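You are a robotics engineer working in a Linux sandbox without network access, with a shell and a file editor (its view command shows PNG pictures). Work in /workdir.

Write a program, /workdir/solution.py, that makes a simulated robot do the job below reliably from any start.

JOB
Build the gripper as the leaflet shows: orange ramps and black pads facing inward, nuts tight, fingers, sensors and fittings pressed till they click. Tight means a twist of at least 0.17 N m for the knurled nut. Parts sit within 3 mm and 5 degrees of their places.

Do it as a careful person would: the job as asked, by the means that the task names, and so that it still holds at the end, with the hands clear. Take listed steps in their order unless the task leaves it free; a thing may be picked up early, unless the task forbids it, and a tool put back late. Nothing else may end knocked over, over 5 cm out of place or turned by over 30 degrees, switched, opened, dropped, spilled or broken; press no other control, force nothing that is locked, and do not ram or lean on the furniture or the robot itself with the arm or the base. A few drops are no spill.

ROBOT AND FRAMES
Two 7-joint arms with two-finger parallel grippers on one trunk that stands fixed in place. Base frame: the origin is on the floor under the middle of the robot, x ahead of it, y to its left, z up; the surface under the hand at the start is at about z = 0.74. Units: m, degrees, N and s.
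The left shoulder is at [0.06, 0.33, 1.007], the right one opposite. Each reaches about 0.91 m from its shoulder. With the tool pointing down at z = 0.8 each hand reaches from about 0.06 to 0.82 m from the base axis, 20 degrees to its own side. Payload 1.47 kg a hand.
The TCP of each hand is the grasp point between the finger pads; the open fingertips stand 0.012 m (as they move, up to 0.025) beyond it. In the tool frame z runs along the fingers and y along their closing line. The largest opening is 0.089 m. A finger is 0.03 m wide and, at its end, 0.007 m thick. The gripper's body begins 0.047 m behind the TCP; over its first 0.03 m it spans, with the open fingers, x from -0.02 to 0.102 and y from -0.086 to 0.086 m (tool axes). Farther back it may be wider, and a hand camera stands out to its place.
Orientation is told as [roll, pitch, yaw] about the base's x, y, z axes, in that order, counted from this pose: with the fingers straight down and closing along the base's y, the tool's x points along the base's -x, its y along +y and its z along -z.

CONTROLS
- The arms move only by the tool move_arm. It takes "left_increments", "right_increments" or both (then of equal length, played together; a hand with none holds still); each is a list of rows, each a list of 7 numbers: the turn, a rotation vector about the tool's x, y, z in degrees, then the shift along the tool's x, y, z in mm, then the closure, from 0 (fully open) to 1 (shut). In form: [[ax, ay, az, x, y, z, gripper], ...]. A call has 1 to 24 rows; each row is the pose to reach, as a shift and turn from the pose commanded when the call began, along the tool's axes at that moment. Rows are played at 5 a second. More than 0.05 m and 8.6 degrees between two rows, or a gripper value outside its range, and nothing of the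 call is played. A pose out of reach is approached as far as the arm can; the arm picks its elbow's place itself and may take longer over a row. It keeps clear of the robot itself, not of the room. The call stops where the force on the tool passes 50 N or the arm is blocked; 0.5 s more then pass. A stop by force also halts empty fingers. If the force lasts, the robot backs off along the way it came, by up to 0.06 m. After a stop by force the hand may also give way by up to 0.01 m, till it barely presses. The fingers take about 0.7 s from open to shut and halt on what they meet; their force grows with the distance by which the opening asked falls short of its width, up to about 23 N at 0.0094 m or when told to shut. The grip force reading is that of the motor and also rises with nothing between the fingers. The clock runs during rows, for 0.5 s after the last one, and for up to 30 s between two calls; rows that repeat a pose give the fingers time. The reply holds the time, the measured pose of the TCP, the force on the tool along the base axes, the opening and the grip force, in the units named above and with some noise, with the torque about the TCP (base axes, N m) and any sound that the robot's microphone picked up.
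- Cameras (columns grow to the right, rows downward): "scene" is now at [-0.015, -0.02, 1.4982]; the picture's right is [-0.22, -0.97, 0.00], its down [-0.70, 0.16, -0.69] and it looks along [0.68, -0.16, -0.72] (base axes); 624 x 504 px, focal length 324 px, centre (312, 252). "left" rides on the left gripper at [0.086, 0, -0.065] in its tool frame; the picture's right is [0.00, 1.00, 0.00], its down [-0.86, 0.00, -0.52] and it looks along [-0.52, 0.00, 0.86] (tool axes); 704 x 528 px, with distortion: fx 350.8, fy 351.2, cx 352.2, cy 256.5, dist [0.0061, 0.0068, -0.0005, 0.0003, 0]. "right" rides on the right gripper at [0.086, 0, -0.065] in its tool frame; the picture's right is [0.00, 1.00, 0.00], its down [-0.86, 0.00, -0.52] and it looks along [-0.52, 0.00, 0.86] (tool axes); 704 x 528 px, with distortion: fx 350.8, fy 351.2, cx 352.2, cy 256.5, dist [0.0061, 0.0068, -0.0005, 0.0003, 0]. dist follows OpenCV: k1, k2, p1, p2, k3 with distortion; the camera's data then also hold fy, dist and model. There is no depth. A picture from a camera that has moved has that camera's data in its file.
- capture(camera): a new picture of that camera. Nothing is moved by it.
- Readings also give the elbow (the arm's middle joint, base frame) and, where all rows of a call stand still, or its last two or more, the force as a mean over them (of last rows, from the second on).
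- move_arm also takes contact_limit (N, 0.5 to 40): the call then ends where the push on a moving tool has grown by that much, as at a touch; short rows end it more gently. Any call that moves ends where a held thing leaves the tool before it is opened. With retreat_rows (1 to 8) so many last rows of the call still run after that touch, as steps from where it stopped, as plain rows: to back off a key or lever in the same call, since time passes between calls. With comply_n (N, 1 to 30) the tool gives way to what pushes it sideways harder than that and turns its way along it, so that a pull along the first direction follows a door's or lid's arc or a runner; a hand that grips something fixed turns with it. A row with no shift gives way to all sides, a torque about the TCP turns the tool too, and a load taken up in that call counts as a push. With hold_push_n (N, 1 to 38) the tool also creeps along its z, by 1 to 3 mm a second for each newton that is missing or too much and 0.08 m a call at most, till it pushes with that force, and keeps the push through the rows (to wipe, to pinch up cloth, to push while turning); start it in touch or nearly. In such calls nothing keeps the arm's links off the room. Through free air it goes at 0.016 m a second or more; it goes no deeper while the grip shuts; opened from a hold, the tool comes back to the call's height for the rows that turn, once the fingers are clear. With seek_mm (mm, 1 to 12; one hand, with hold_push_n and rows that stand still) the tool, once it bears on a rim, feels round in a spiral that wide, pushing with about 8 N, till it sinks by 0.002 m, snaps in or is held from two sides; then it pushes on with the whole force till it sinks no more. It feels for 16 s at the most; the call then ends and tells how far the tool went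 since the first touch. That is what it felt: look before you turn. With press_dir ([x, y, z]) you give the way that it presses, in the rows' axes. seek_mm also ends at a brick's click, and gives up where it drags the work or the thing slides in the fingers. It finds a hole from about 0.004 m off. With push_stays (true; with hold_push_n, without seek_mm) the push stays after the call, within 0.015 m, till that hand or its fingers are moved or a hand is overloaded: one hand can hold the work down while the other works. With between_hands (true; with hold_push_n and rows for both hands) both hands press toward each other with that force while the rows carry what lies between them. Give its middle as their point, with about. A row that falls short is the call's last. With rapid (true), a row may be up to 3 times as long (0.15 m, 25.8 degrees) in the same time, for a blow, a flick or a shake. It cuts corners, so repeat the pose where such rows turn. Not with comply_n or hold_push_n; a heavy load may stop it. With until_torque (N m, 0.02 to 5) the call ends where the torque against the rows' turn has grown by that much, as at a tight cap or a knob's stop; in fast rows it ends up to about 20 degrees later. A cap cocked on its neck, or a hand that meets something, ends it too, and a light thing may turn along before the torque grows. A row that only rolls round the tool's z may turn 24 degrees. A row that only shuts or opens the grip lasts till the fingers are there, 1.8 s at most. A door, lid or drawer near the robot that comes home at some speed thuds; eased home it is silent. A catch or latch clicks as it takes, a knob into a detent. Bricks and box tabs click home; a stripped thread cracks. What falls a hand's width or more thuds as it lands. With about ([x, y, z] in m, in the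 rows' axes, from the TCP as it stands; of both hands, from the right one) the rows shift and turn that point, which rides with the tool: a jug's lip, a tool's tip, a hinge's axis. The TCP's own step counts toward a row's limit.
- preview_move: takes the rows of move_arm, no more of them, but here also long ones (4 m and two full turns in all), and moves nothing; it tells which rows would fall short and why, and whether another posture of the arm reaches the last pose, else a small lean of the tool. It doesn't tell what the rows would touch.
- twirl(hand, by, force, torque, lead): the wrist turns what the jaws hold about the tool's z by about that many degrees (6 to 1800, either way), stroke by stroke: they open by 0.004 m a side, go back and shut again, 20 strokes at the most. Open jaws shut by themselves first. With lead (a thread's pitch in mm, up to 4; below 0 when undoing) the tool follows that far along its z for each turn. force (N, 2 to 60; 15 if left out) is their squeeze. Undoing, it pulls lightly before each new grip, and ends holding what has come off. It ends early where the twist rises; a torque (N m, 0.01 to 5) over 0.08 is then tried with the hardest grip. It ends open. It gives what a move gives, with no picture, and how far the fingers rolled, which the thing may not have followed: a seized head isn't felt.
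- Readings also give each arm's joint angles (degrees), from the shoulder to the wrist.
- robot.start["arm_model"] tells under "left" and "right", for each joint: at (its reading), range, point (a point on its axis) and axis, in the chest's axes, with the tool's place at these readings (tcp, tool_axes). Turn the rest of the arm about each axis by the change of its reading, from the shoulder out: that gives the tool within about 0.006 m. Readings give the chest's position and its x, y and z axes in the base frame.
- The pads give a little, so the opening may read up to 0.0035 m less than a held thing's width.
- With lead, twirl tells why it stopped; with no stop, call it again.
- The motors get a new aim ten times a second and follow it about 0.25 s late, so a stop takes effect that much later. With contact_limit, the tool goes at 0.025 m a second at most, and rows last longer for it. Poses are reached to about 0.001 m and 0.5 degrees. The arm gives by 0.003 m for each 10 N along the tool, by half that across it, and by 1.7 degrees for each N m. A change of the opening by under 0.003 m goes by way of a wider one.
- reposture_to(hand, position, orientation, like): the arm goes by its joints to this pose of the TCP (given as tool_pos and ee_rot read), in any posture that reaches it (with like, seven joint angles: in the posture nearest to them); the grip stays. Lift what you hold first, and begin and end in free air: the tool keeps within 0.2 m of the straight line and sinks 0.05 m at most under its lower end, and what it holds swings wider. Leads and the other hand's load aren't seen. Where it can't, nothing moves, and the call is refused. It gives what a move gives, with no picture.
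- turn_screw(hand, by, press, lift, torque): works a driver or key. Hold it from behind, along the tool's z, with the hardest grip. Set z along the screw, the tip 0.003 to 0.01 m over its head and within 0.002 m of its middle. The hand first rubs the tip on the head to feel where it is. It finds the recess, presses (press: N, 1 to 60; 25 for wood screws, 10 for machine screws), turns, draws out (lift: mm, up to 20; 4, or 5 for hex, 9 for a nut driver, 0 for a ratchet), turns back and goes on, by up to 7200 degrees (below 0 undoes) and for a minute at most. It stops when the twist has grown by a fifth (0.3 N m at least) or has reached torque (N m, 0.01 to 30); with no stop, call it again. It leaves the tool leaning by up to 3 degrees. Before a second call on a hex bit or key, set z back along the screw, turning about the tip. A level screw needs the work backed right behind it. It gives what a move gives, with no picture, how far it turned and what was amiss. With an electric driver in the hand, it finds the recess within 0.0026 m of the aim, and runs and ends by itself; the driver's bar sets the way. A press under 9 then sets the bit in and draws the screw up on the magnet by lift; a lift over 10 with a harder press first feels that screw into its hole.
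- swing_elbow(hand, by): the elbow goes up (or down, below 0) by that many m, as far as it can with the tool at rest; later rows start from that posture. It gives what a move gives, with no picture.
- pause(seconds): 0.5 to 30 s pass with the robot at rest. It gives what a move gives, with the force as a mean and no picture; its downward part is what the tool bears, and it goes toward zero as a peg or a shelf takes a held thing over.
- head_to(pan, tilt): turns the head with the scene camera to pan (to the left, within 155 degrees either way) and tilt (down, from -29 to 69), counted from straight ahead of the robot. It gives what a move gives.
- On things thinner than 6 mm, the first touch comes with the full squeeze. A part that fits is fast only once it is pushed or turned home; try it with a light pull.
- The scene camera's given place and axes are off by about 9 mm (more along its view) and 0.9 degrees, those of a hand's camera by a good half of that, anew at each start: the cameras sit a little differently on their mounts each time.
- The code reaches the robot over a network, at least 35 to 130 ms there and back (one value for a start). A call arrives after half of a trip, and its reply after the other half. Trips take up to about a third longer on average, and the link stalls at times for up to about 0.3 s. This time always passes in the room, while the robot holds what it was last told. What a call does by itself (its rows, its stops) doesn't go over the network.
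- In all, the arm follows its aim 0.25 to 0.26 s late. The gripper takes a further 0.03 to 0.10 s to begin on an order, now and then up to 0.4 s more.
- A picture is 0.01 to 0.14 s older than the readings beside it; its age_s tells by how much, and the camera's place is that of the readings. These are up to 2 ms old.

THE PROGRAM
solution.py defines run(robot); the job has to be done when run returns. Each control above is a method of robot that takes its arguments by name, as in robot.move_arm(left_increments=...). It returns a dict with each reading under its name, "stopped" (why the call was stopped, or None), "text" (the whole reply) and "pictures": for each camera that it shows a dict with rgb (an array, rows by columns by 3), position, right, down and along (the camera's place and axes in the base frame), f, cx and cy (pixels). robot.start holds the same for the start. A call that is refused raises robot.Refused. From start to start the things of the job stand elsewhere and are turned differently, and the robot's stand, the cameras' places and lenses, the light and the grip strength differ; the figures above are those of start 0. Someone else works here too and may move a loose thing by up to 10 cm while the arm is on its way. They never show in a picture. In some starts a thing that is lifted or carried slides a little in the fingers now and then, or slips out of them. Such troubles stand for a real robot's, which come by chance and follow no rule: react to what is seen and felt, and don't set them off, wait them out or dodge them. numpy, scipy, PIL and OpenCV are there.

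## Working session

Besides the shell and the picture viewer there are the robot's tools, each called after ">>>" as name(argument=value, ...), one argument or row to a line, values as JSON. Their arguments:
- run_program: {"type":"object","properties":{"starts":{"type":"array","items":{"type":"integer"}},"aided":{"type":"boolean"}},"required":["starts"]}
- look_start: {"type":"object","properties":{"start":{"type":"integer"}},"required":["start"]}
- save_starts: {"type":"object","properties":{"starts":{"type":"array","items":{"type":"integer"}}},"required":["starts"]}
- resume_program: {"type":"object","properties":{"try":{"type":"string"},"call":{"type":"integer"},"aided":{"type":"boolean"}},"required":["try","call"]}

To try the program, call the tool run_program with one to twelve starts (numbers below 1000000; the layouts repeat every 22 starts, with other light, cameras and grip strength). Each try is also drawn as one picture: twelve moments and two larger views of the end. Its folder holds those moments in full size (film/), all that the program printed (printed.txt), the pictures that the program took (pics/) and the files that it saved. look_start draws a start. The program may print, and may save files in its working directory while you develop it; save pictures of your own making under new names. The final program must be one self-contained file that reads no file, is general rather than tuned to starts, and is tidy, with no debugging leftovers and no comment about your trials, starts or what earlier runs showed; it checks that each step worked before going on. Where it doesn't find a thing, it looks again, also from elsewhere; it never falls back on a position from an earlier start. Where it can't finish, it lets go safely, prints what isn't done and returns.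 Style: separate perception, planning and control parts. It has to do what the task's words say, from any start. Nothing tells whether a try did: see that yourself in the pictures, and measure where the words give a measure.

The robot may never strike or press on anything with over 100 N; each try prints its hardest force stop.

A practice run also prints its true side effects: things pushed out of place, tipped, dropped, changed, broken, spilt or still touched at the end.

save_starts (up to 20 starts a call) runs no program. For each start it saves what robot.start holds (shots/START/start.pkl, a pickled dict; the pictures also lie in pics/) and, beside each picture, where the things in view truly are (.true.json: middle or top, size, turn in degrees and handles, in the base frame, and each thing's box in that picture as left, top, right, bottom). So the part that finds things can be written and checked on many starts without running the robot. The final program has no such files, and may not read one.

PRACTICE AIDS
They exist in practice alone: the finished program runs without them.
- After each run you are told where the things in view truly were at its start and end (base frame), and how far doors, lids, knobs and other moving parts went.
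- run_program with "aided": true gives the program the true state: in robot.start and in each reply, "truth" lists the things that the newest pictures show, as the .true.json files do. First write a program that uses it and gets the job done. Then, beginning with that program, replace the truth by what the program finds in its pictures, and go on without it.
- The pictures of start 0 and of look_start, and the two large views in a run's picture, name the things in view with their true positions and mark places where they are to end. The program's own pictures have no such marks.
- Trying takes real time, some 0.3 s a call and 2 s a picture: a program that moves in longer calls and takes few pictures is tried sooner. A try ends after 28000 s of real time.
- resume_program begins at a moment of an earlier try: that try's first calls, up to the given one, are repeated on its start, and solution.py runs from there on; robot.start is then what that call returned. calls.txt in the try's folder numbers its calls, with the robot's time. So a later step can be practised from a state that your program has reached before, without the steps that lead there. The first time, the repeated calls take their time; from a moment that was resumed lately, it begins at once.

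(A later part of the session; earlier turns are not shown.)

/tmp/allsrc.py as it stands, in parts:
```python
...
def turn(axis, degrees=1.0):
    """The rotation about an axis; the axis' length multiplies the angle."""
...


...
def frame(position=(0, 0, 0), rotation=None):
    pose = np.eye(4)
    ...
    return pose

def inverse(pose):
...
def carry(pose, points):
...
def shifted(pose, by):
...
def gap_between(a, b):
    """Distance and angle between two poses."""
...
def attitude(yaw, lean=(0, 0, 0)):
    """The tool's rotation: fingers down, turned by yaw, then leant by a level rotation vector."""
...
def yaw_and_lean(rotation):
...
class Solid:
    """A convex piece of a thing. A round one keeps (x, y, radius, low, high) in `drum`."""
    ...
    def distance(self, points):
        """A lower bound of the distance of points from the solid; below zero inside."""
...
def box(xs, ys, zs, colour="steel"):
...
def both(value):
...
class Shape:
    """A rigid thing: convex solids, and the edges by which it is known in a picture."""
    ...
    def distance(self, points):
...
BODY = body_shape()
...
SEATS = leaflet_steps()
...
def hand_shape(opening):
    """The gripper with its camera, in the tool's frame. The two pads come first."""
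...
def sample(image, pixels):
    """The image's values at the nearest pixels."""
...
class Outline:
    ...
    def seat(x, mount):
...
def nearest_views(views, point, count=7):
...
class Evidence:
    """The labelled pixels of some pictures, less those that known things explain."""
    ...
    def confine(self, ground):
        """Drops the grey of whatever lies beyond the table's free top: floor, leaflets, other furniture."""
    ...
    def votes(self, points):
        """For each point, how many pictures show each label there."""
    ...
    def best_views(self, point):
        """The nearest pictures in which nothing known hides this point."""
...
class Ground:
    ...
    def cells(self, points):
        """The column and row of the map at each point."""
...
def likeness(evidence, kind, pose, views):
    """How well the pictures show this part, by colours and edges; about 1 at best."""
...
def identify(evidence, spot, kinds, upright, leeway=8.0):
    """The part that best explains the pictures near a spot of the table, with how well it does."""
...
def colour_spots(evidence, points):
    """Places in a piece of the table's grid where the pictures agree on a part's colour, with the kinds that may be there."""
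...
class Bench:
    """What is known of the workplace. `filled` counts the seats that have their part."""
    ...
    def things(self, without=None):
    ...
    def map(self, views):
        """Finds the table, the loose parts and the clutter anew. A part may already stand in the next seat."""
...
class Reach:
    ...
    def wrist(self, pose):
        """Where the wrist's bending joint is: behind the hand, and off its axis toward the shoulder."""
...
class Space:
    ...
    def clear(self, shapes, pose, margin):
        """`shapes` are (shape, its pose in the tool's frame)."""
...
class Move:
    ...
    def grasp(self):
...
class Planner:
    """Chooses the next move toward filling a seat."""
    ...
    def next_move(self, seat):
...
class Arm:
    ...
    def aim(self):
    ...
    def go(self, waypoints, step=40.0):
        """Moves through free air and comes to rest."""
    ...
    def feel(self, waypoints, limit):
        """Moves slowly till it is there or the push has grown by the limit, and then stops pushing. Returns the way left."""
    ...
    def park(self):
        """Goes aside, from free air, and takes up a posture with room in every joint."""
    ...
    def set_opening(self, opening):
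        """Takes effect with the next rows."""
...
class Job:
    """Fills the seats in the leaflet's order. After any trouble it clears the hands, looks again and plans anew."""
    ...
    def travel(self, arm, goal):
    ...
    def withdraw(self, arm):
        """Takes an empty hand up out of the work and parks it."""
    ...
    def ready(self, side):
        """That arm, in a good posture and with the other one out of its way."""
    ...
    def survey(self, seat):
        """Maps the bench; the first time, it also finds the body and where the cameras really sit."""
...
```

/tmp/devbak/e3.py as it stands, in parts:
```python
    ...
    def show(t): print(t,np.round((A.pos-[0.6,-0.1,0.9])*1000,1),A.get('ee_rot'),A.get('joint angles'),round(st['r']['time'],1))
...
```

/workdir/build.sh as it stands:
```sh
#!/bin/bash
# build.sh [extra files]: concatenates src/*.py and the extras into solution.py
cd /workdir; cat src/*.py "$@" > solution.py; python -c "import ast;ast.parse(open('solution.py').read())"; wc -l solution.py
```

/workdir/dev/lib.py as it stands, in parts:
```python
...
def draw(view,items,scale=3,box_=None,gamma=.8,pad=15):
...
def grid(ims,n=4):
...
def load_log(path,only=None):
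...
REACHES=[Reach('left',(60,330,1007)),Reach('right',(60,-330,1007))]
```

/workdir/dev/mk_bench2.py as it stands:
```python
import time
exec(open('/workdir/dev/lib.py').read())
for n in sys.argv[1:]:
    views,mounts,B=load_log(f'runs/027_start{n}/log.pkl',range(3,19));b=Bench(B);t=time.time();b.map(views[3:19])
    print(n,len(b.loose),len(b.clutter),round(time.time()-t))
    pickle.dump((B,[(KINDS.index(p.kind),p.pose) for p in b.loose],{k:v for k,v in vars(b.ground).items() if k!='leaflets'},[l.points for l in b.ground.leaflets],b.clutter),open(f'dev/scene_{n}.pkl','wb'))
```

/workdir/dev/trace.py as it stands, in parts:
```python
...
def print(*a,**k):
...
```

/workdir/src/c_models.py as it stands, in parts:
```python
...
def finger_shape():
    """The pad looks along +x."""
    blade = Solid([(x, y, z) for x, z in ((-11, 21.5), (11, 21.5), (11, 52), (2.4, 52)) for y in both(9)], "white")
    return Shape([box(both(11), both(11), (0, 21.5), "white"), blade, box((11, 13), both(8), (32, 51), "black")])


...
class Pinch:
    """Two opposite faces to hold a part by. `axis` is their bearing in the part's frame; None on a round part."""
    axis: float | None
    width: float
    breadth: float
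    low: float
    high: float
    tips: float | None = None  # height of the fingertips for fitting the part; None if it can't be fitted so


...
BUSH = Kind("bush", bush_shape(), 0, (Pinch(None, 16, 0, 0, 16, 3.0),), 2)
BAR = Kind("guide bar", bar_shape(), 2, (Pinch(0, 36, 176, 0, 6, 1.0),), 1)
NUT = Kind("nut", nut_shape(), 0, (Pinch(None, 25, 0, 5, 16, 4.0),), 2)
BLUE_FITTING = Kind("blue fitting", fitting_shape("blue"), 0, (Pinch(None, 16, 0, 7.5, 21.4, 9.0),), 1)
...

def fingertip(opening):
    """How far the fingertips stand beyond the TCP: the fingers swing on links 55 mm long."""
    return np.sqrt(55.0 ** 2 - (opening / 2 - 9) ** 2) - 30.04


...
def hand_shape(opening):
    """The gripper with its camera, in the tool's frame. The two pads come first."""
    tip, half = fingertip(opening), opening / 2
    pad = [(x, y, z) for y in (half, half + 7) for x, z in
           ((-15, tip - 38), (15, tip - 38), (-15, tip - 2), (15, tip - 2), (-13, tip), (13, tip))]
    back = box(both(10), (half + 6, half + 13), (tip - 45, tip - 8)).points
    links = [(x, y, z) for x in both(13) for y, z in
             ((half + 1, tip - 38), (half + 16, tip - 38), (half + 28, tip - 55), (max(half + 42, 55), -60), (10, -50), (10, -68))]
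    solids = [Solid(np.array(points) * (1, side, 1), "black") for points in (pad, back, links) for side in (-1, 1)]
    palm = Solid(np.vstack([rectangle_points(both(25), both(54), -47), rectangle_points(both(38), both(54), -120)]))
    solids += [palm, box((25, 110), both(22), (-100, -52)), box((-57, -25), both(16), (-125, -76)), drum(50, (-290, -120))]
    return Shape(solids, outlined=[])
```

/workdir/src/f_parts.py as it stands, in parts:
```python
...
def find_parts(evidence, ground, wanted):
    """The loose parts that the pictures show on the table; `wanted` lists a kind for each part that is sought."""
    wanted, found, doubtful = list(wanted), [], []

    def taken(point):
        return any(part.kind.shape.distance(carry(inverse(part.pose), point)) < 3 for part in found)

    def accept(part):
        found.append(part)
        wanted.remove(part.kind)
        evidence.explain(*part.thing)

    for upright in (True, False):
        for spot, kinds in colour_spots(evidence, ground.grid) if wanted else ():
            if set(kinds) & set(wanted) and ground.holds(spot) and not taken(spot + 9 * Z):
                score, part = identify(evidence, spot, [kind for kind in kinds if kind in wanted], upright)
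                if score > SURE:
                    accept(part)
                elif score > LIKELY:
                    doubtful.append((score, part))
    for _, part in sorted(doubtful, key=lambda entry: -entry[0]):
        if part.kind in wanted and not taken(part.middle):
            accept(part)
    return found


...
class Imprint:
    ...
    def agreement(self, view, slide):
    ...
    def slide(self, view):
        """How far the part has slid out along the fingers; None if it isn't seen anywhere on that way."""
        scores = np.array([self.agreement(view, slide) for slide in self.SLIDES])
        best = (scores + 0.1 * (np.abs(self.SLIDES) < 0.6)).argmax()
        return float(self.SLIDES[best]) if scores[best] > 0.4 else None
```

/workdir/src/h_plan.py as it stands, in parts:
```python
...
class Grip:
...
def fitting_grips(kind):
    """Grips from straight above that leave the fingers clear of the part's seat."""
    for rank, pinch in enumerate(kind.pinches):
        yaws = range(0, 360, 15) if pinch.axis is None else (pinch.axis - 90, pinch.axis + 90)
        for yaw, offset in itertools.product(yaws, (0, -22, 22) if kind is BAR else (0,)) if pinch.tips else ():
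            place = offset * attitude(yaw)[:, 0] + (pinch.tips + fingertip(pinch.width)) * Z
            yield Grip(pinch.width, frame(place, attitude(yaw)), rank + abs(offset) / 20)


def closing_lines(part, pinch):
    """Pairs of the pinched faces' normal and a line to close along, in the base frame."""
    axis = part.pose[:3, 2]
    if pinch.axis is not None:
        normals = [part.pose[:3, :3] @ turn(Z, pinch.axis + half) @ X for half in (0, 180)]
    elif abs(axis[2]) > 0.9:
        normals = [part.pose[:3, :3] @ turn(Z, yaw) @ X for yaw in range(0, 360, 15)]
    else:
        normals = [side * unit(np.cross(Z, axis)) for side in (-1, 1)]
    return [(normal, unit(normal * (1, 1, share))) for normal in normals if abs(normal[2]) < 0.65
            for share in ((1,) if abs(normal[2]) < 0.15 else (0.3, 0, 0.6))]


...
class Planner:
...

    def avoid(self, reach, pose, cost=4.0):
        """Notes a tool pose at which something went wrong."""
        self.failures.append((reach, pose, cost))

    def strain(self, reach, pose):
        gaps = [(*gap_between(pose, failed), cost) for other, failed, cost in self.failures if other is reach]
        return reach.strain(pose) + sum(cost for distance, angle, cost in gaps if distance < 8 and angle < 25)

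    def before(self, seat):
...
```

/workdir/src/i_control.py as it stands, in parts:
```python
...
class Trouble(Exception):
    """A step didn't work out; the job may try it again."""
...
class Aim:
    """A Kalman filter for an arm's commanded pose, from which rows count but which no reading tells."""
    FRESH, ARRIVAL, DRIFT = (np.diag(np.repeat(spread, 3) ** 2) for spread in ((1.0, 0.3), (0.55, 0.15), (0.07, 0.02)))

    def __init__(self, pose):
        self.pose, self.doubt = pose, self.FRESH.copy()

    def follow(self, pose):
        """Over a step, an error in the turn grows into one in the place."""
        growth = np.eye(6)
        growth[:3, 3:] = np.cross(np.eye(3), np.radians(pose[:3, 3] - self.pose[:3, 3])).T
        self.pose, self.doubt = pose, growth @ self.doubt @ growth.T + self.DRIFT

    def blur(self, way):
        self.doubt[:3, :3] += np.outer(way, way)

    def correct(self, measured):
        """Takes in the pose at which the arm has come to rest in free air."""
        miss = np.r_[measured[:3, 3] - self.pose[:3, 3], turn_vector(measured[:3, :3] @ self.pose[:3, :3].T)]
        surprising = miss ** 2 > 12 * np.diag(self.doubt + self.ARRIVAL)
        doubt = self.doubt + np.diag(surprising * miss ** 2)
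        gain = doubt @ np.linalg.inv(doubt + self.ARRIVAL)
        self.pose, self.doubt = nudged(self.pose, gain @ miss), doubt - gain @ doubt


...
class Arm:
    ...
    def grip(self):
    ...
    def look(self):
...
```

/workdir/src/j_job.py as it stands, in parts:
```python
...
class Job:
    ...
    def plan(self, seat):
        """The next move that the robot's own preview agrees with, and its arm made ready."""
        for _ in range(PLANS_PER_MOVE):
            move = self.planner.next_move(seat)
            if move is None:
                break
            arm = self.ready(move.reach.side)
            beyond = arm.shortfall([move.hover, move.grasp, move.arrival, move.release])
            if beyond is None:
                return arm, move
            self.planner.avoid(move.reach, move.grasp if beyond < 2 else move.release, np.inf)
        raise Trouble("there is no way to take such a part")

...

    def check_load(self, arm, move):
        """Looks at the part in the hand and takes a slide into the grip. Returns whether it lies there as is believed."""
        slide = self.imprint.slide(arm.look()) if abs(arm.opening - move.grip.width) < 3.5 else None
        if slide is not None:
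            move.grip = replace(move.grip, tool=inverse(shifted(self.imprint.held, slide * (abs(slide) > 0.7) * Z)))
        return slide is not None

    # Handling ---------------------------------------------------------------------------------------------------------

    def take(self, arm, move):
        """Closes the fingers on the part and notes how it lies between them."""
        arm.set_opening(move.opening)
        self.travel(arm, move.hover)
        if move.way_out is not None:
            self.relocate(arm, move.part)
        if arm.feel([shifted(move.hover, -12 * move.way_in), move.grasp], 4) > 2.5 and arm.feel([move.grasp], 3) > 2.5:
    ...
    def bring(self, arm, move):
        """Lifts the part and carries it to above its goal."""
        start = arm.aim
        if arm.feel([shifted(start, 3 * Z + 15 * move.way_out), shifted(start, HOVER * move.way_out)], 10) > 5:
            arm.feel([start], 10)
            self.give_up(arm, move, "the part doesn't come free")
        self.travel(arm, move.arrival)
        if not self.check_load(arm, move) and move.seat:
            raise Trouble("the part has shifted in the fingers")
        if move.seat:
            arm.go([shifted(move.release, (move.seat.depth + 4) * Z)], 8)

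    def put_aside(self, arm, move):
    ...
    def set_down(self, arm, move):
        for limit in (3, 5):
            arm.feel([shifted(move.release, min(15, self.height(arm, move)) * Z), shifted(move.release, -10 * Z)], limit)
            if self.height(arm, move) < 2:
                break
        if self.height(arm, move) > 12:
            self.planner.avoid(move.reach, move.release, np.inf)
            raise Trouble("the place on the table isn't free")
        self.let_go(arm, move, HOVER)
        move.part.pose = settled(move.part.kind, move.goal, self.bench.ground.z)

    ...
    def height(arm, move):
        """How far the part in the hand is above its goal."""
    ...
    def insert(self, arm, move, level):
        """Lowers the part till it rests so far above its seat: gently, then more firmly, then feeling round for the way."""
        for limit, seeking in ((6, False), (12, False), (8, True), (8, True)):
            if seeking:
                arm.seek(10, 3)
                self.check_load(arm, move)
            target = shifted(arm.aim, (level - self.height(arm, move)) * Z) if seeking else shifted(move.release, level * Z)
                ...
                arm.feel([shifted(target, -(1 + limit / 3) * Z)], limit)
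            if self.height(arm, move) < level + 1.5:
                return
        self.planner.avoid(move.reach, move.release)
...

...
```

View /tmp/show.png

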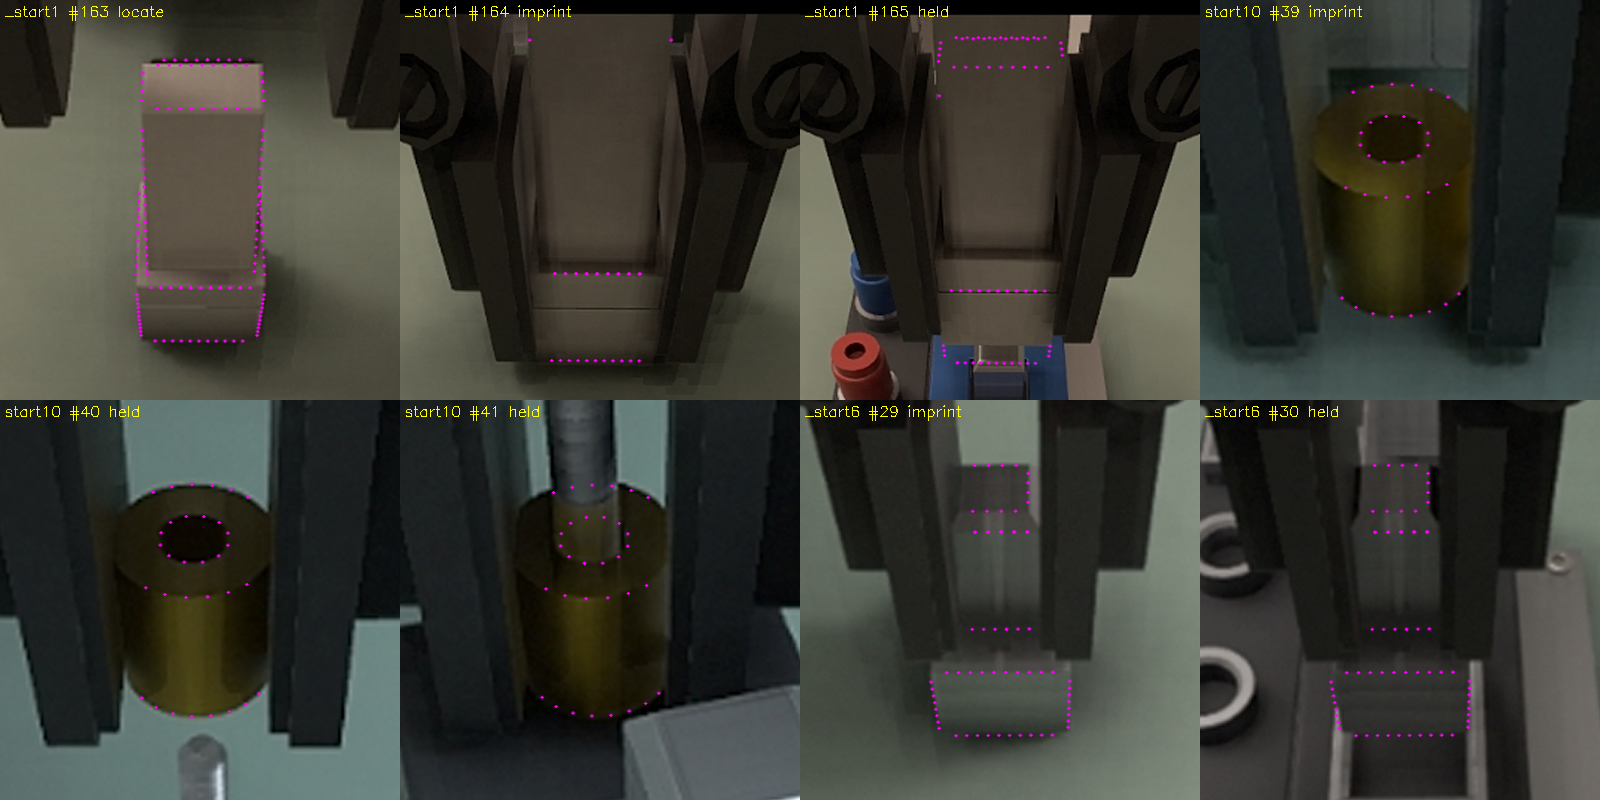

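View /workdir/runs/029_start11/film/08_1316s.png

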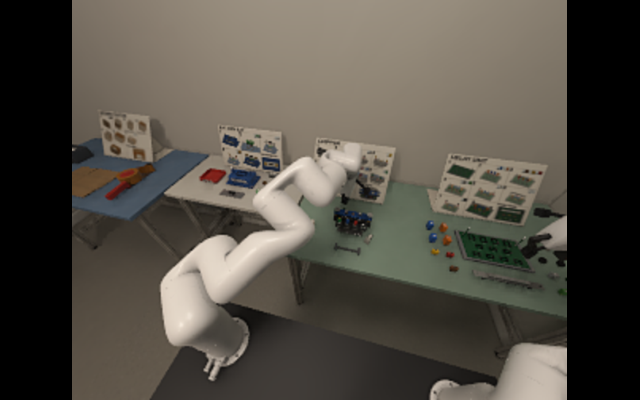

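```bash
cd /workdir && cat > /tmp/v.py <<'EOF'
exec(open('/workdir/dev/lib.py').read())
views,mounts,B=load_log('runs/029_start11/log.pkl',[120,137,154]+list(range(121,137)))
b=Bench(B,filled=11);b.map(views[121:137])
P=Planner(b,REACHES);m=P.next_move(SEATS[11])
print(m.grasp[:3,3]-B[:3,3],yaw_and_lean(m.grasp[:3,:3]),m.opening,'leaflets',[ (l.points.min(0)-B[:3,3],l.points.max(0)-B[:3,3]) for l in b.ground.leaflets])
h=hand_shape(round(m.opening))
for s,p in b.things(m.part):
    d=[so.distance(carry(inverse(m.grasp)@p,s.wires)).min() for so in h.solids]
    if min(d)<30: print(p[:3,3]-B[:3,3],np.round(d))
print('wrist',m.reach.wrist(m.grasp)-B[:3,3])
ims=[cv2.resize(draw(views[n],[(BODY,B)],1.2,box_=(0,0,704,528)),None,fx=1,fy=1) for n in(120,137)]
cv2.imwrite('/tmp/show.png',np.hstack(ims))
EOF
python /tmp/v.py; grep -A5 "MOVE right sensor" runs/029_start11/trace.txt | grep "MOVE\|limit': 4" | cut -c1-150 | head -16
```

```text
[71.98 47.68 33.92] (np.float64(81.48486058039805), array([ 0., -0.,  0.])) 24 leaflets [(array([ 182.5, -160. ,    0. ]), array([432.5, 277.5, 290. ])), (array([ 190., -465.,    0.]), array([ 440. , -407.5,  290. ]))]
[0. 0. 0.] [33.  6. 39.  7. 37. 13. 18. 28. 53. 68.]
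[ 0.  0. 52.] [65. 36. 71. 37. 64. 34. 24. 31. 72. 79.]
[-0. 32. 52.] [69. 38. 75. 32. 68. 11.  8. 35. 44. 65.]
[  0. -32.  52.] [63. 54. 69. 59. 63. 56. 46. 25. 94. 65.]
[-0. 76. 52.] [79. 48. 85. 42. 79. 23. 13. 45. 51. 86.]
[  0. -76.  52.] [110. 110. 115. 115. 112. 112. 101.  23. 150.  86.]
[ 0.  0. 68.] [56. 29. 62. 24. 55.  6.  7. 14. 37. 80.]
[-0. 76. 74.] [75. 44. 81. 38. 73.  9.  9. 41. 47. 64.]
[  0. -76.  74.] [106. 106. 111. 111. 108. 108.  93.  19. 146.  81.]
wrist [  2.03  77.38 280.92]
1126.5 MOVE right sensor: left sensor at [71.9  47.65 14.  ] up1.00 w14/24 lean0 u0 way st621/577 roll-53/58 -> seat
1135.5      l move_arm {'contact_limit': 4} rel.aim [  0.8    0.53 -61.25] F[ 0.6 -0.1  0.4] w24.2 g0.2 stopped in row 18 (left hand): TOUCH 
1206.2 MOVE right sensor: left sensor at [71.98 47.68 14.  ] up1.00 w14/24 lean0 u0 way st621/577 roll127/58 -> seat
1228.0      l move_arm {'contact_limit': 4} rel.aim [ -4.41   0.77 -60.24] F[0.3 0.5 0.9] w23.8 g0.1 stopped in row 18 (left hand): TOUCH 
1299.7 MOVE right sensor: left sensor at [72.22 47.69 14.  ] up1.00 w14/24 lean0 u0 way st622/577 roll-54/58 -> seat
1321.2      l move_arm {'contact_limit': 4} rel.aim [ -0.56  -0.88 -62.15] F[-1.1 -0.1  0.6] w24.0 g0.3 stopped in row 20 (left hand): TOUCH 
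1392.4 MOVE right sensor: left sensor at [71.94 47.79 14.  ] up1.00 w14/24 lean0 u0 way st621/577 roll128/58 -> seat
1486.1 MOVE right sensor: left sensor at [71.97 47.78 14.  ] up1.00 w14/24 lean0 u0 way st621/577 roll-54/58 -> seat
1507.4      l move_arm {'contact_limit': 4} rel.aim [  0.99   1.78 -59.07] F[-0.7 -0.4  1.1] w24.1 g0.0 stopped in row 18 (left hand): TOUCH 
1579.8 MOVE right sensor: left sensor at [71.98 47.74 14.  ] up1.00 w14/24 lean0 u0 way st621/577 roll126/58 -> seat
1602.0      l move_arm {'contact_limit': 4} rel.aim [  4.54   2.55 -61.99] F[0.1 0.2 0.7] w23.5 g0.1 stopped in row 19 (left hand): TOUCH 
1674.9 MOVE right sensor: left sensor at [72.09 47.72 14.  ] up1.00 w14/24 lean0 u0 way st621/577 roll-52/58 -> seat
1696.5      l move_arm {'contact_limit': 4} rel.aim [  1.74   0.84 -60.58] F[ 0.2 -0.6  0.3] w24.5 g0.2 stopped in row 19 (left hand): TOUCH 
1767.5 MOVE right sensor: left sensor at [71.9  47.61 14.  ] up1.00 w14/24 lean0 u0 way st621/577 roll127/58 -> seat
1789.8      l move_arm {'contact_limit': 4} rel.aim [  0.85   0.41 -63.11] F[0.5 0.3 1.1] w24.1 g0.2 stopped in row 20 (left hand): TOUCH 
1861.1 MOVE right sensor: left sensor at [71.74 47.59 14.  ] up1.00 w14/24 lean0 u0 way st621/577 roll-52/58 -> seat
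```

View /tmp/show.png

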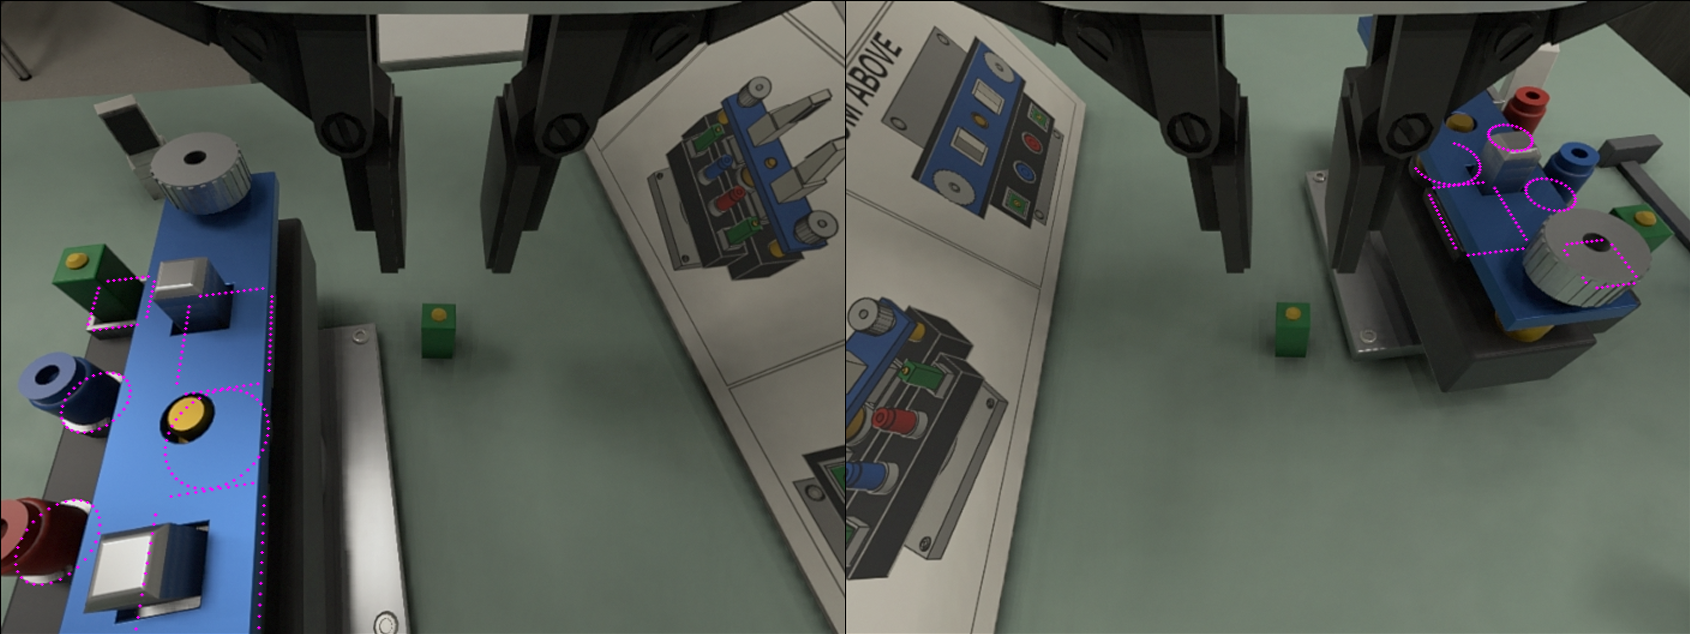

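```bash
cd /workdir && cat > dev/e5.py <<'EOF'

def run(robot):
    job=Job(robot)
    for a in job.rig.arms: a.park()
    job.survey(SEATS[0]);arm=job.ready('right');B=job.bench.body
    stud=carry(B,(0,-76,86))
    for opening,xs in((24,(0,14,22)),(46,(0,))):
        arm.set_opening(opening)
        job.travel(arm,frame(stud+(0,-45,40),attitude(180)))
        for x in xs:
            out=[]
            for y in (38,44,50,56,62,68,74):
                y+=(opening-24)/2
                top=frame(stud+(x,-y,-5),attitude(180));arm.go([frame(arm.aim[:3,3]*(1,1,0)+(0,0,top[2,3]),attitude(180)),top])
                left=arm.feel([shifted(top,-53*Z)],2.5);p=carry(inverse(arm.pose),stud)
                out.append(f'{abs(p[1]):.0f}:{p[2]:.0f}{"" if left>1.5 else "free"}/{min(hand_shape(opening).distance(np.array([p]))[0],99):.0f}')
            print(opening,x,' '.join(out))
            arm.go([top])
    job.withdraw(arm)
EOF
./build.sh dev/e5.py
```

```text
2091 solution.py
```

>>> run_program(
  starts=[2],
  aided=true,
)

```text
start 2: the program ran to its end; ended at 241 s after 110 calls; force stops 0; side effects: none; picture: runs/030_start2/film.png
truly, at the start (base frame, m): brass piston middle [0.696, -0.133, 0.752], turned -156.0 degrees; guide bar middle [0.487, -0.064, 0.757], turned -99.0 degrees; sliding jaw middle [0.697, -0.045, 0.758], turned -163.0 degrees; spacer bush middle [0.614, 0.029, 0.748], turned 122.0 degrees; sliding jaw middle [0.681, -0.386, 0.758], turned 28.0 degrees; spacer bush middle [0.774, 0.031, 0.748], turned -25.0 degrees; gripper finger middle [0.819, 0.135, 0.766], turned 48.0 degrees; knurled nut middle [0.476, 0.123, 0.748], turned -34.0 degrees; jaw sensor middle [0.651, -0.281, 0.754], turned 136.0 degrees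; blue air fitting middle [0.59, 0.111, 0.753], turned 8.0 degrees; gripper finger middle [0.544, -0.286, 0.766], turned 40.0 degrees; knurled nut middle [0.451, -0.275, 0.748], turned -80.0 degrees; jaw sensor middle [0.555, -0.185, 0.754], turned 73.0 degrees; red air fitting middle [0.682, 0.08, 0.753], turned -84.0 degrees
truly, at the end (base frame, m): brass piston middle [0.696, -0.133, 0.752], turned -156.0 degrees; guide bar middle [0.487, -0.064, 0.757], turned -99.0 degrees; sliding jaw middle [0.697, -0.045, 0.758], turned -163.0 degrees; spacer bush middle [0.614, 0.029, 0.748], turned 122.0 degrees; sliding jaw middle [0.681, -0.386, 0.758], turned 28.0 degrees; spacer bush middle [0.774, 0.031, 0.748], turned -25.0 degrees; gripper finger middle [0.819, 0.135, 0.766], turned 48.0 degrees; knurled nut middle [0.476, 0.123, 0.748], turned -34.0 degrees; jaw sensor middle [0.653, -0.28, 0.754], turned 136.0 degrees; blue air fitting middle [0.59, 0.111, 0.753], turned 8.0 degrees; gripper finger middle [0.544, -0.286, 0.766], turned 40.0 degrees; knurled nut middle [0.451, -0.275, 0.748], turned -80.0 degrees; jaw sensor middle [0.555, -0.185, 0.754], turned 73.0 degrees; red air fitting middle [0.682, 0.08, 0.753], turned -84.0 degrees; brown fuse plug middle [0.485, -0.52, 0.753], turned -90.0 degrees; red fuse plug middle [0.55, -0.52, 0.753], turned -90.0 degrees
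24 0 38:-25/1 44:-31/4 50:-34/8 57:-37/10 62:-39/8 69:-58free/13 74:-59free/17
24 14 38:-46/1 45:-50/-3 50:-55/-4 56:-58free/1 61:-59free/6 68:-58free/12 75:-58free/19
24 22 40:-50/-2 45:-56/-3 51:-58free/-3 57:-58free/3 62:-58free/8 68:-58free/13 75:-58free/19
46 0 50:-27/2 55:-32/3 62:-37/7 68:-42/11 75:-55/11 81:-37/24 86:-35/30
```

```bash
cd /workdir && python - <<'EOF'
p='src/c_models.py';s=open(p).read()
a=s.index("    links = [(x, y, z) for x in both(13)");b=s.index("    solids = [Solid(np.array(points) * (1, side, 1)")
s=s[:a]+'''    knuckle = np.array([(0, -2, 61), (0, 25, 48), (0, 30, 40), (0, 15, 5)]) @ turn(X, link_angle(opening)) + (0, 35, -85)
    links = [(x, y, z) for x in both(12.5) for y, z in ((half + 1, tip - 38), (half + 16, tip - 38), (10, -50), (10, -68), *knuckle[:, 1:])]
'''+s[b:]
s=s.replace('''def fingertip(opening):
    """How far the fingertips stand beyond the TCP: the fingers swing on links 55 mm long."""
    return np.sqrt(55.0 ** 2 - (opening / 2 - 9) ** 2) - 30.04
''','''def link_angle(opening):
    """The fingers swing on links 55 mm long; this is how far these lean outward."""
    return np.degrees(np.arcsin((opening / 2 - 9) / 55))


def fingertip(opening):
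    """How far the fingertips stand beyond the TCP."""
    return 55 * np.cos(np.radians(link_angle(opening))) - 30.04
''')
s=s.replace('''    return Shape([box(both(11), both(11), (0, 21.5), "white"), blade, box((11, 13), both(8), (32, 51), "black")])''','''    return Shape([box(both(11), both(11), (0, 21.5), "white"), blade, box((11, 13), both(8), (32, 51), "black")])''')
s=s.replace('''(Pinch(0, 36, 176, 0, 6, 1.0),), 1)''','''(Pinch(0, 36, 176, 0, 6, -7.0), Pinch(0, 36, 176, 0, 6, 1.0)), 1)''')
open(p,'w').write(s)
EOF
cat > /tmp/v.py <<'EOF'
exec(open('/workdir/dev/lib.py').read())
for o,pts in((24,[(36,-25),(42,-31),(48,-34),(55,-37),(60,-39),(66,-45)]),(46,[(48,-27),(53,-32),(60,-37),(66,-42),(73,-55)]),(89,[(86,-66)])):
    print(o,hand_shape(o).distance(np.array([(0,y,z) for y,z in pts],float)))
views,mounts,B=load_log('runs/029_start11/log.pkl',range(60,104))
for vs in (views[60:76],views[60:88],views[88:104]):
    b=Bench(B,filled=8);b.map(vs)
    ev=Evidence(vs,b.assembly);ev.confine(b.ground)
    spot=B[:3,3]+(-72.8,212.8,0)
    print([p.kind.name for p in b.loose],'inset',sample(b.ground.inset,b.ground.cells(spot)),'votes',ev.votes((spot+9*Z)[None]),[(s-B[:3,3],[k.name for k in ks]) for s,ks in colour_spots(ev,b.ground.grid) if np.linalg.norm(s-spot)<25])
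    print(identify(ev,spot,[BLUE_FITTING],True)[0],[ (round(likeness(ev,BLUE_FITTING,frame(spot),[v]),2)) for v in ev.best_views(spot+8*Z)])
ev=Evidence(views[60:88]);cv2.imwrite('/tmp/show.png',grid([cv2.resize(draw(v,[(BLUE_FITTING.shape,frame(spot))],300,pad=30),(300,300)) for v in nearest_views(views[60:88],spot,8)],4))
EOF
python /tmp/v.py
```

```text
24 [-4.86 -6.16 -5.03 -3.32 -1.98 -0.18]
46 [-2.78 -3.04 -1.93 -1.51 -0.3 ]
89 [1.13]
['finger', 'finger', 'red fitting', 'sensor', 'sensor'] inset 81.175 votes [[0. 0. 2. 2. 0. 0. 0. 0. 4.]] []
0.5404931988207591 [np.float64(0.89), np.float64(0.88), np.float64(0.06), np.float64(0.91), np.float64(0.5), np.float64(-0.13), np.float64(0.7)]
['finger', 'finger', 'red fitting', 'sensor', 'sensor'] inset 80.859 votes [[1. 0. 2. 2. 0. 0. 0. 0. 7.]] []
0.6796521713663667 [np.float64(0.89), np.float64(0.84), np.float64(0.88), np.float64(0.81), np.float64(0.06), np.float64(0.91), np.float64(0.5)]
['finger', 'finger', 'red fitting', 'sensor', 'sensor', 'blue fitting'] inset 78.7875 votes [[0. 0. 4. 1. 0. 0. 0. 0. 4.]] [(array([-70.13, 214.61,   0.  ]), ['blue fitting']), (array([-83.33, 223.61,   0.  ]), ['jaw', 'nut', 'finger'])]
0.6348916372932953 [np.float64(0.84), np.float64(0.87), np.float64(0.87), np.float64(0.06), np.float64(0.48), np.float64(0.84), np.float64(0.55)]
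```

View /tmp/show.png

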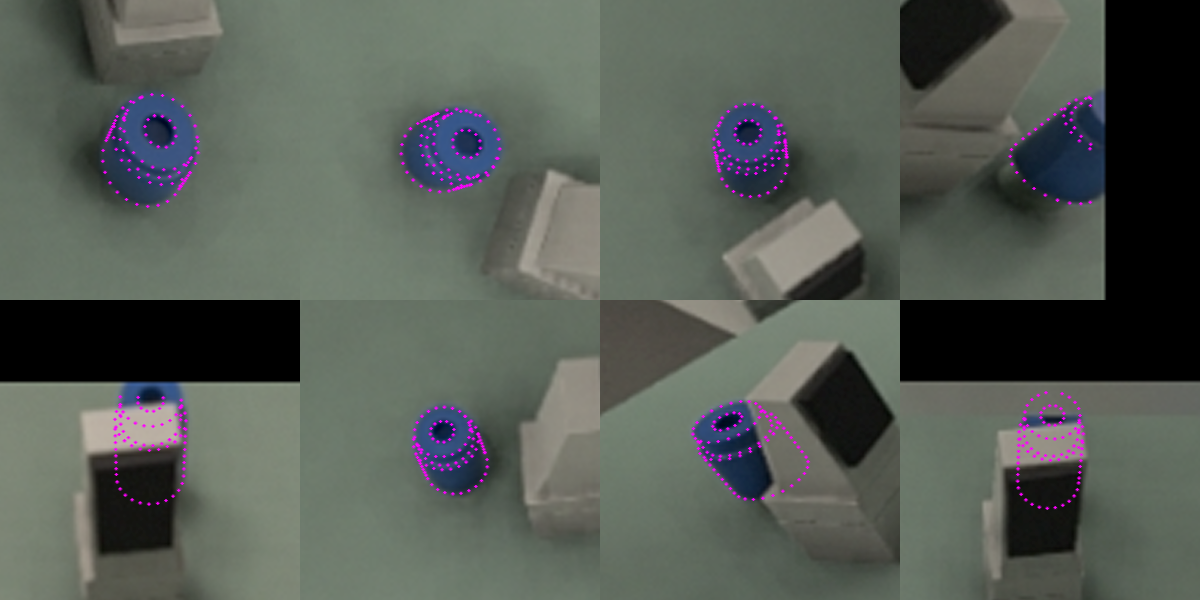

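```bash
cd /workdir && python - <<'EOF'
p='src/c_models.py';s=open(p).read()
s=s.replace('''    tips: float | None = None  # height of the fingertips for fitting the part; None if it can't be fitted so
''','''    tips: tuple = ()  # the heights of the fingertips at which the part can be fitted, the best first
''')
s=s.replace("(Pinch(0, 36, 176, 0, 6, -7.0), Pinch(0, 36, 176, 0, 6, 1.0))","(Pinch(0, 36, 176, 0, 6, (-8, -4, 1)),)")
import re
s=re.sub(r"(Pinch\((?:[^(),]+, ){5})([\d.]+)\)",lambda m:f"{m.group(1)}({float(m.group(2)):g},))",s)
open(p,'w').write(s)

p='src/h_plan.py';s=open(p).read()
a=s.index("    for rank, pinch in enumerate(kind.pinches):");b=s.index("def closing_lines")
s=s[:a]+'''    for rank, (pinch, tips) in enumerate((pinch, tips) for pinch in kind.pinches for tips in pinch.tips):
        yaws = range(0, 360, 15) if pinch.axis is None else (pinch.axis - 90, pinch.axis + 90)
        for yaw, offset in itertools.product(yaws, (0, -22, 22) if kind is BAR else (0,)):
            place = offset * attitude(yaw)[:, 0] + (tips + fingertip(pinch.width)) * Z
            yield Grip(pinch.width, frame(place, attitude(yaw)), rank * (2 if kind is BAR else 1) + abs(offset) / 20)


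'''+s[b:]
s=s.replace('''    def avoid(self, reach, pose, cost=4.0):
        """Notes a tool pose at which something went wrong."""
        self.failures.append((reach, pose, cost))

    def strain(self, reach, pose):
        gaps = [(*gap_between(pose, failed), cost) for other, failed, cost in self.failures if other is reach]
        return reach.strain(pose) + sum(cost for distance, angle, cost in gaps if distance < 8 and angle < 25)
''','''    def avoid(self, reach, pose, strikes=1):
        """Notes a tool pose at which something went wrong. Two strikes rule it out."""
        self.failures += [(reach, pose)] * strikes

    def strain(self, reach, pose):
        gaps = [gap_between(pose, failed) for other, failed in self.failures if other is reach]
        strikes = sum(distance < 8 and angle < 25 for distance, angle in gaps)
        return reach.strain(pose) + 4 * strikes if strikes < 2 else np.inf
''')
open(p,'w').write(s)

p='src/i_control.py';s=open(p).read()
s=s.replace("(0.55, 0.15), (0.07, 0.02)","(0.7, 0.12), (0.07, 0.02)")
open(p,'w').write(s)

p='src/f_parts.py';s=open(p).read()
s=s.replace("    for upright in (True, False):\n        for spot, kinds in colour_spots","    for upright in (True, True, False):  # a part that hid another is out of the way the second time\n        for spot, kinds in colour_spots")
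a=s.index('        """How far the part has slid out along')
s=s[:a]+'''        """How far the part has plainly slid out along the fingers; None if the picture leaves that open."""
        scores = np.array([self.agreement(view, slide) for slide in self.SLIDES])
        unmoved = scores[np.abs(self.SLIDES) < 0.6].max()
        if scores.max() > max(0.55, unmoved + 0.25):
            return float(self.SLIDES[scores.argmax()])
        return 0.0 if unmoved > 0.4 else None
'''
open(p,'w').write(s)

p='src/j_job.py';s=open(p).read()
s=s.replace("else move.release, np.inf)\n        raise Trouble(\"there is no way","else move.release, 2)\n        self.planner.failures.clear()\n        raise Trouble(\"there is no way")
s=s.replace("self.planner.avoid(move.reach, move.release, np.inf)","self.planner.avoid(move.reach, move.release, 2)")
a=s.index("    def check_load(");b=s.index("    # Handling ---")
s=s[:a]+'''    def check_load(self, arm, move):
        """Looks at the part in the hand, and takes a slide into the grip."""
        slide = self.imprint.slide(arm.look())
        if slide is not None:
            move.grip = replace(move.grip, tool=inverse(shifted(self.imprint.held, slide * Z)))

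'''+s[b:]
s=s.replace('''        if not self.check_load(arm, move) and move.seat:
            raise Trouble("the part has shifted in the fingers")
        if move.seat:
            arm.go([shifted(move.release, (move.seat.depth + 4) * Z)], 8)
''','''        if abs(arm.opening - move.grip.width) > 3.5:
            raise Trouble("the part has shifted in the fingers")
        self.check_load(arm, move)
        if move.seat:
            arm.feel([shifted(move.release, (move.seat.depth + 4) * Z)], 4)
''')
s=s.replace("            if self.height(arm, move) < level + 1.5:\n","            if self.height(arm, move) < level + 1.5 or self.rig.latched:\n")
open(p,'w').write(s)
EOF
grep -n "Pinch(" src/c_models.py; ./build.sh dev/trace.py; (python dev/mk_bench2.py 0 1 2 3 && python dev/plan.py 0 1 2 3 4 5 6 8) > /tmp/a.txt 2>&1 & python dev/plan.py 110 111 112 113 123 124 126 127 130 131 > /tmp/b.txt 2>&1; wait; cat /tmp/a.txt /tmp/b.txt | grep -v "lean0 st.*[0-9]s $" | cut -c1-170
```

```text
111:PISTON = Kind("piston", piston_shape(), 0, (Pinch(None, 22, 0, 0, 14, (6.5,)), Pinch(None, 10, 0, 14, 22.5)), 1)
112:JAW = Kind("jaw", jaw_shape(), 1, (Pinch(90, 20, 28, 0, 16, (6.5,)), Pinch(90, 12, 12, 16, 35, (17.5,)),
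113:                                   Pinch(0, 12, 12, 16, 35, (17.5,))), 2)
114:BUSH = Kind("bush", bush_shape(), 0, (Pinch(None, 16, 0, 0, 16, (3,)),), 2)
115:BAR = Kind("guide bar", bar_shape(), 2, (Pinch(0, 36, 176, 0, 6, (-8, -4, 1)),), 1)
116:NUT = Kind("nut", nut_shape(), 0, (Pinch(None, 25, 0, 5, 16, (4,)),), 2)
117:BLUE_FITTING = Kind("blue fitting", fitting_shape("blue"), 0, (Pinch(None, 16, 0, 7.5, 21.4, (9,)),), 1)
119:SENSOR = Kind("sensor", sensor_shape(), 2, (Pinch(90, 14, 12, 0, 27.5, (9,)), Pinch(0, 12, 14, 0, 27.5, (9,))), 2)
120:FINGER = Kind("finger", finger_shape(), 1, (Pinch(90, 22, 22, 0, 21.5, (3,)), Pinch(0, 22, 22, 0, 21.5)), 2)
2151 solution.py
Still running in the background as job /tmp/bash_jobs.1000/0c11645f63ca (pid 5420).
```

```bash
cd /workdir; cat /tmp/a.txt /tmp/b.txt | grep -v "lean0 st.*[0-9] [0-9]s $" | cut -c1-150 | grep "moves\|NO \|^[0-9]\|+7\|+5\|[0-9][0-9]s\|way" | head -90
```

```text
0 14 5003 10
1 14 4410 8
2 14 4204 7
3 14 4595 8
0 [630. -90.]
   piston : u0 gap15.0 R piston[-82, 139] w22+10 lean0 st542/549 roll1/1 c2.4 20s 
   left jaw : u0 gap7.0 R jaw[-29, -142] w12+10 lean0 st473/564 roll-96/-41 c4.2 20s 
   right jaw : u0 gap15.0 R jaw[-144, 205] w12+10 lean0 st538/539 roll22/-47 c2.7 18s 
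   left bush : u0 gap13.0 R bush[-27, 116] w16+10 lean0 st573/586 roll-49/-23 c1.9 19s 
   right bush : u0 gap13.5 R bush[74, -292] w16+10 lean0 st570/528 roll3/-36 c2.5 18s 
   guide bar : u65 gap8.0 L guide [-176, 16] w36+10 lean18 st385/486 roll-19/93 c5.7 way[0. 0. 1.][-0.31 -0.    0.95] ->[-131.  171.] lean18 18s 
   guide bar : u0 gap15.0 R guide [-130, 170] w36+10 lean0 st525/553 roll36/-44 c5.5 18s 
   left nut : u0 gap13.3 R nut[111, -139] w25+10 lean0 st612/586 roll1/7 c3.0 18s 
   right nut : u9 gap8.9 R nut[-78, 6] w25+10 lean10 st424/444 roll53/4 c3.5 ->[-150.  150.] lean10 22s 
   right nut : u0 gap15.0 R nut[-150, 150] w25+10 lean0 st497/528 roll6/-6 c2.3 16s 
   blue fitting : u0 gap15.0 L blue f[-5, 228] w16+10 lean0 st521/594 roll-3/60 c2.8 16s 
   red fitting : u-3 gap15.0 R red fi[122, -66] w16+10 lean10 st593/454 roll22/10 c0.7 ->[-150.  150.] lean10 19s 
   red fitting : u0 gap15.0 R red fi[-150, 150] w16+10 lean0 st497/504 roll-4/46 c2.5 16s 
   left sensor : u-5 gap15.0 R sensor[152, 10] w14+10 lean20 st602/417 roll37/-5 c1.7 ->[-150.  150.] lean20 18s 
   left sensor : u0 gap15.0 R sensor[-150, 150] w14+10 lean0 st497/537 roll-1/52 c2.6 15s 
   right sensor : u13 gap1.2 R sensor[-37, -80] w12+5 lean10 st449/438 roll-39/34 c6.7 way[-0.05 -0.17  0.98][-0.05 -0.17  0.98] ->[-150.  150.] lean1
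 moves 20 285s
1 [680.  10.]
   piston : u11 gap4.7 L piston[-63, 73] w22+7 lean0 st523/458 roll2/0 c3.5 way[0. 0. 1.][-0.09  0.95  0.29] ->[-120.  110.] lean0 10s 
 moves 19 36s
2 [630. -90.]
   right jaw : u0 gap7.0 R jaw[67, 45] w12+10 lean0 st619/539 roll30/-47 c4.1 way[0. 0. 1.][ 0.2  -0.    0.98] 1s 
 moves 17 16s
3 [630.  10.]
   left nut : u2 gap10.0 R nut[-19, -102] w25+10 lean20 st470/390 roll-37/-78 c3.3 way[0. 0. 1.][-0.66 -0.69  0.29] ->[-160. -140.] lean20 11s 
 moves 21 93s
4 [630. -40.]
 moves 19 31s
5 [630. -40.]
 moves 16 23s
6 [630.  10.]
 moves 20 83s
8 [630. -90.]
 moves 18 34s
110 [630. -90.]
   piston : u0 gap15.0 R piston[-82, 139] w22+10 lean0 st542/549 roll1/1 c2.4 16s 
   left jaw : u0 gap7.1 R jaw[-29, -142] w12+10 lean0 st473/564 roll-96/-42 c4.2 15s 
   right jaw : u0 gap15.0 R jaw[-144, 205] w12+10 lean0 st538/539 roll22/-47 c2.7 14s 
   left bush : u0 gap13.0 R bush[-27, 116] w16+10 lean0 st573/586 roll-49/-23 c1.9 14s 
   right bush : u0 gap11.9 R bush[74, -293] w16+10 lean0 st570/528 roll3/-36 c2.5 14s 
   guide bar : u65 gap7.6 L guide [-177, 16] w36+10 lean18 st386/483 roll-19/93 c5.8 way[0. 0. 1.][-0.47 -0.21  0.86] ->[-131.  171.] lean18 13s 
   guide bar : u0 gap15.0 R guide [-130, 170] w36+10 lean0 st525/553 roll36/-44 c5.5 14s 
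   left nut : u0 gap13.0 R nut[111, -139] w25+10 lean0 st612/586 roll1/7 c3.0 14s 
   right nut : u9 gap8.8 R nut[-78, 6] w25+10 lean10 st425/444 roll53/4 c3.5 ->[-150.  150.] lean10 17s 
   right nut : u0 gap15.0 R nut[-150, 150] w25+10 lean0 st497/529 roll6/-6 c2.3 11s 
   blue fitting : u0 gap15.0 L blue f[-6, 228] w16+10 lean0 st520/594 roll-3/60 c2.8 11s 
   red fitting : u-3 gap15.0 R red fi[123, -66] w16+10 lean10 st593/454 roll22/10 c0.7 ->[-150.  150.] lean10 13s 
   red fitting : u0 gap15.0 R red fi[-150, 150] w16+10 lean0 st497/504 roll-4/46 c2.5 12s 
   left sensor : u-7 gap15.0 R sensor[153, 10] w14+10 lean30 st572/414 roll38/-32 c1.7 ->[-150.  150.] lean30 14s 
   left sensor : u0 gap15.0 R sensor[-150, 150] w14+10 lean0 st497/537 roll-21/52 c2.6 11s 
   right sensor : u-16 gap2.1 R sensor[-37, -80] w12+7 lean10 st448/524 roll141/-41 c9.1 way[-0.05 -0.17  0.98][-0.05 -0.17  0.98] ->[-150.  150.] lea
 moves 20 215s
111 [680.  10.]
   piston : u10 gap6.2 L piston[-63, 73] w22+10 lean10 st488/423 roll-16/3 c4.5 way[0. 0. 1.][-0.09  0.95  0.29] ->[-110.  110.] lean10 6s 
 moves 20 37s
112 [630. -90.]
   right jaw : u0 gap7.0 R jaw[67, 45] w12+10 lean0 st619/539 roll30/-47 c4.1 way[0. 0. 1.][ 0.2  -0.    0.98] 1s 
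 moves 17 17s
113 [630.  10.]
   guide bar : u0 gap3.3 L guide [-104, -6] w36+7 lean1 st490/588 roll-29/-38 c7.1 6s 
   left nut : u2 gap9.1 R nut[-19, -102] w25+10 lean20 st493/416 roll-53/-92 c3.0 way[0. 0. 1.][-0.12 -0.5   0.86] ->[-160. -140.] lean20 12s 
 moves 21 99s
123 [630. -40.]
   piston : u-2 gap13.7 R piston[129, 24] w22+10 lean20 st604/453 roll33/10 c2.3 ->[-130.  140.] lean20 21s 
   piston : u0 gap15.0 R piston[-130, 140] w22+10 lean0 st539/569 roll-3/5 c2.5 19s 
   left jaw : u0 gap5.1 R jaw[-82, -35] w12+10 lean0 st472/586 roll-90/52 c6.8 way[0. 0. 1.][-0.2   0.    0.98] 18s 
   right jaw : u-9 gap10.5 L jaw[74, 27] w12+10 lean20 st570/382 roll46/93 c1.3 ->[-132.  139.] lean20 20s 
   right jaw : u0 gap15.0 R jaw[-130, 140] w12+10 lean0 st537/558 roll36/-43 c2.5 16s 
   left bush : u0 gap15.0 L bush[86, 176] w16+10 lean0 st608/576 roll-5/-25 c2.7 16s 
   right bush : u0 gap4.2 R bush[-37, 102] w16+10 lean0 st585/543 roll-61/-31 c4.7 15s 
   guide bar : u0 gap7.2 R guide [-155, -18] w36+10 lean1 st417/574 roll-32/-40 c6.4 15s 
   left nut : u0 gap10.3 L nut[-87, 71] w25+10 lean0 st492/576 roll-140/5 c4.0 15s 
   right nut : u-9 gap2.8 R nut[38, -78] w25+7 lean10 st595/592 roll83/-5 c5.6 way[ 0.12 -0.12  0.98][ 0.12 -0.12  0.98] ->[-130.  140.] lean10 10s 
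   right finger : u9 gap4.6 L finger[-75, -90] w22+10 lean10 st542/369 roll28/58 c3.8 way[-0.14  0.11  0.98][-0.14  0.11  0.98] ->[-141.  130.] lean10
 moves 18 181s
124 [680.  10.]
   guide bar : u-65 gap9.1 L guide [-176, -23] w36+10 lean19 st467/367 roll-18/-129 c5.4 way[0. 0. 1.][-0.33 -0.    0.94] ->[-120.  109.] lean19 3s 
 moves 21 73s
126 [630. -90.]
   guide bar : u-65 gap3.9 R guide [-176, 20] w36+5 lean10 st403/489 roll-22/-80 c6.0 ->[-89. 161.] lean10 2s 
 moves 19 43s
127 [680.  10.]
 moves 21 80s
130 [630.  10.]
   guide bar : u22 gap5.3 R guide [-143, 43] w36+7 lean6 st461/586 roll-26/-38 c6.4 3s 
```

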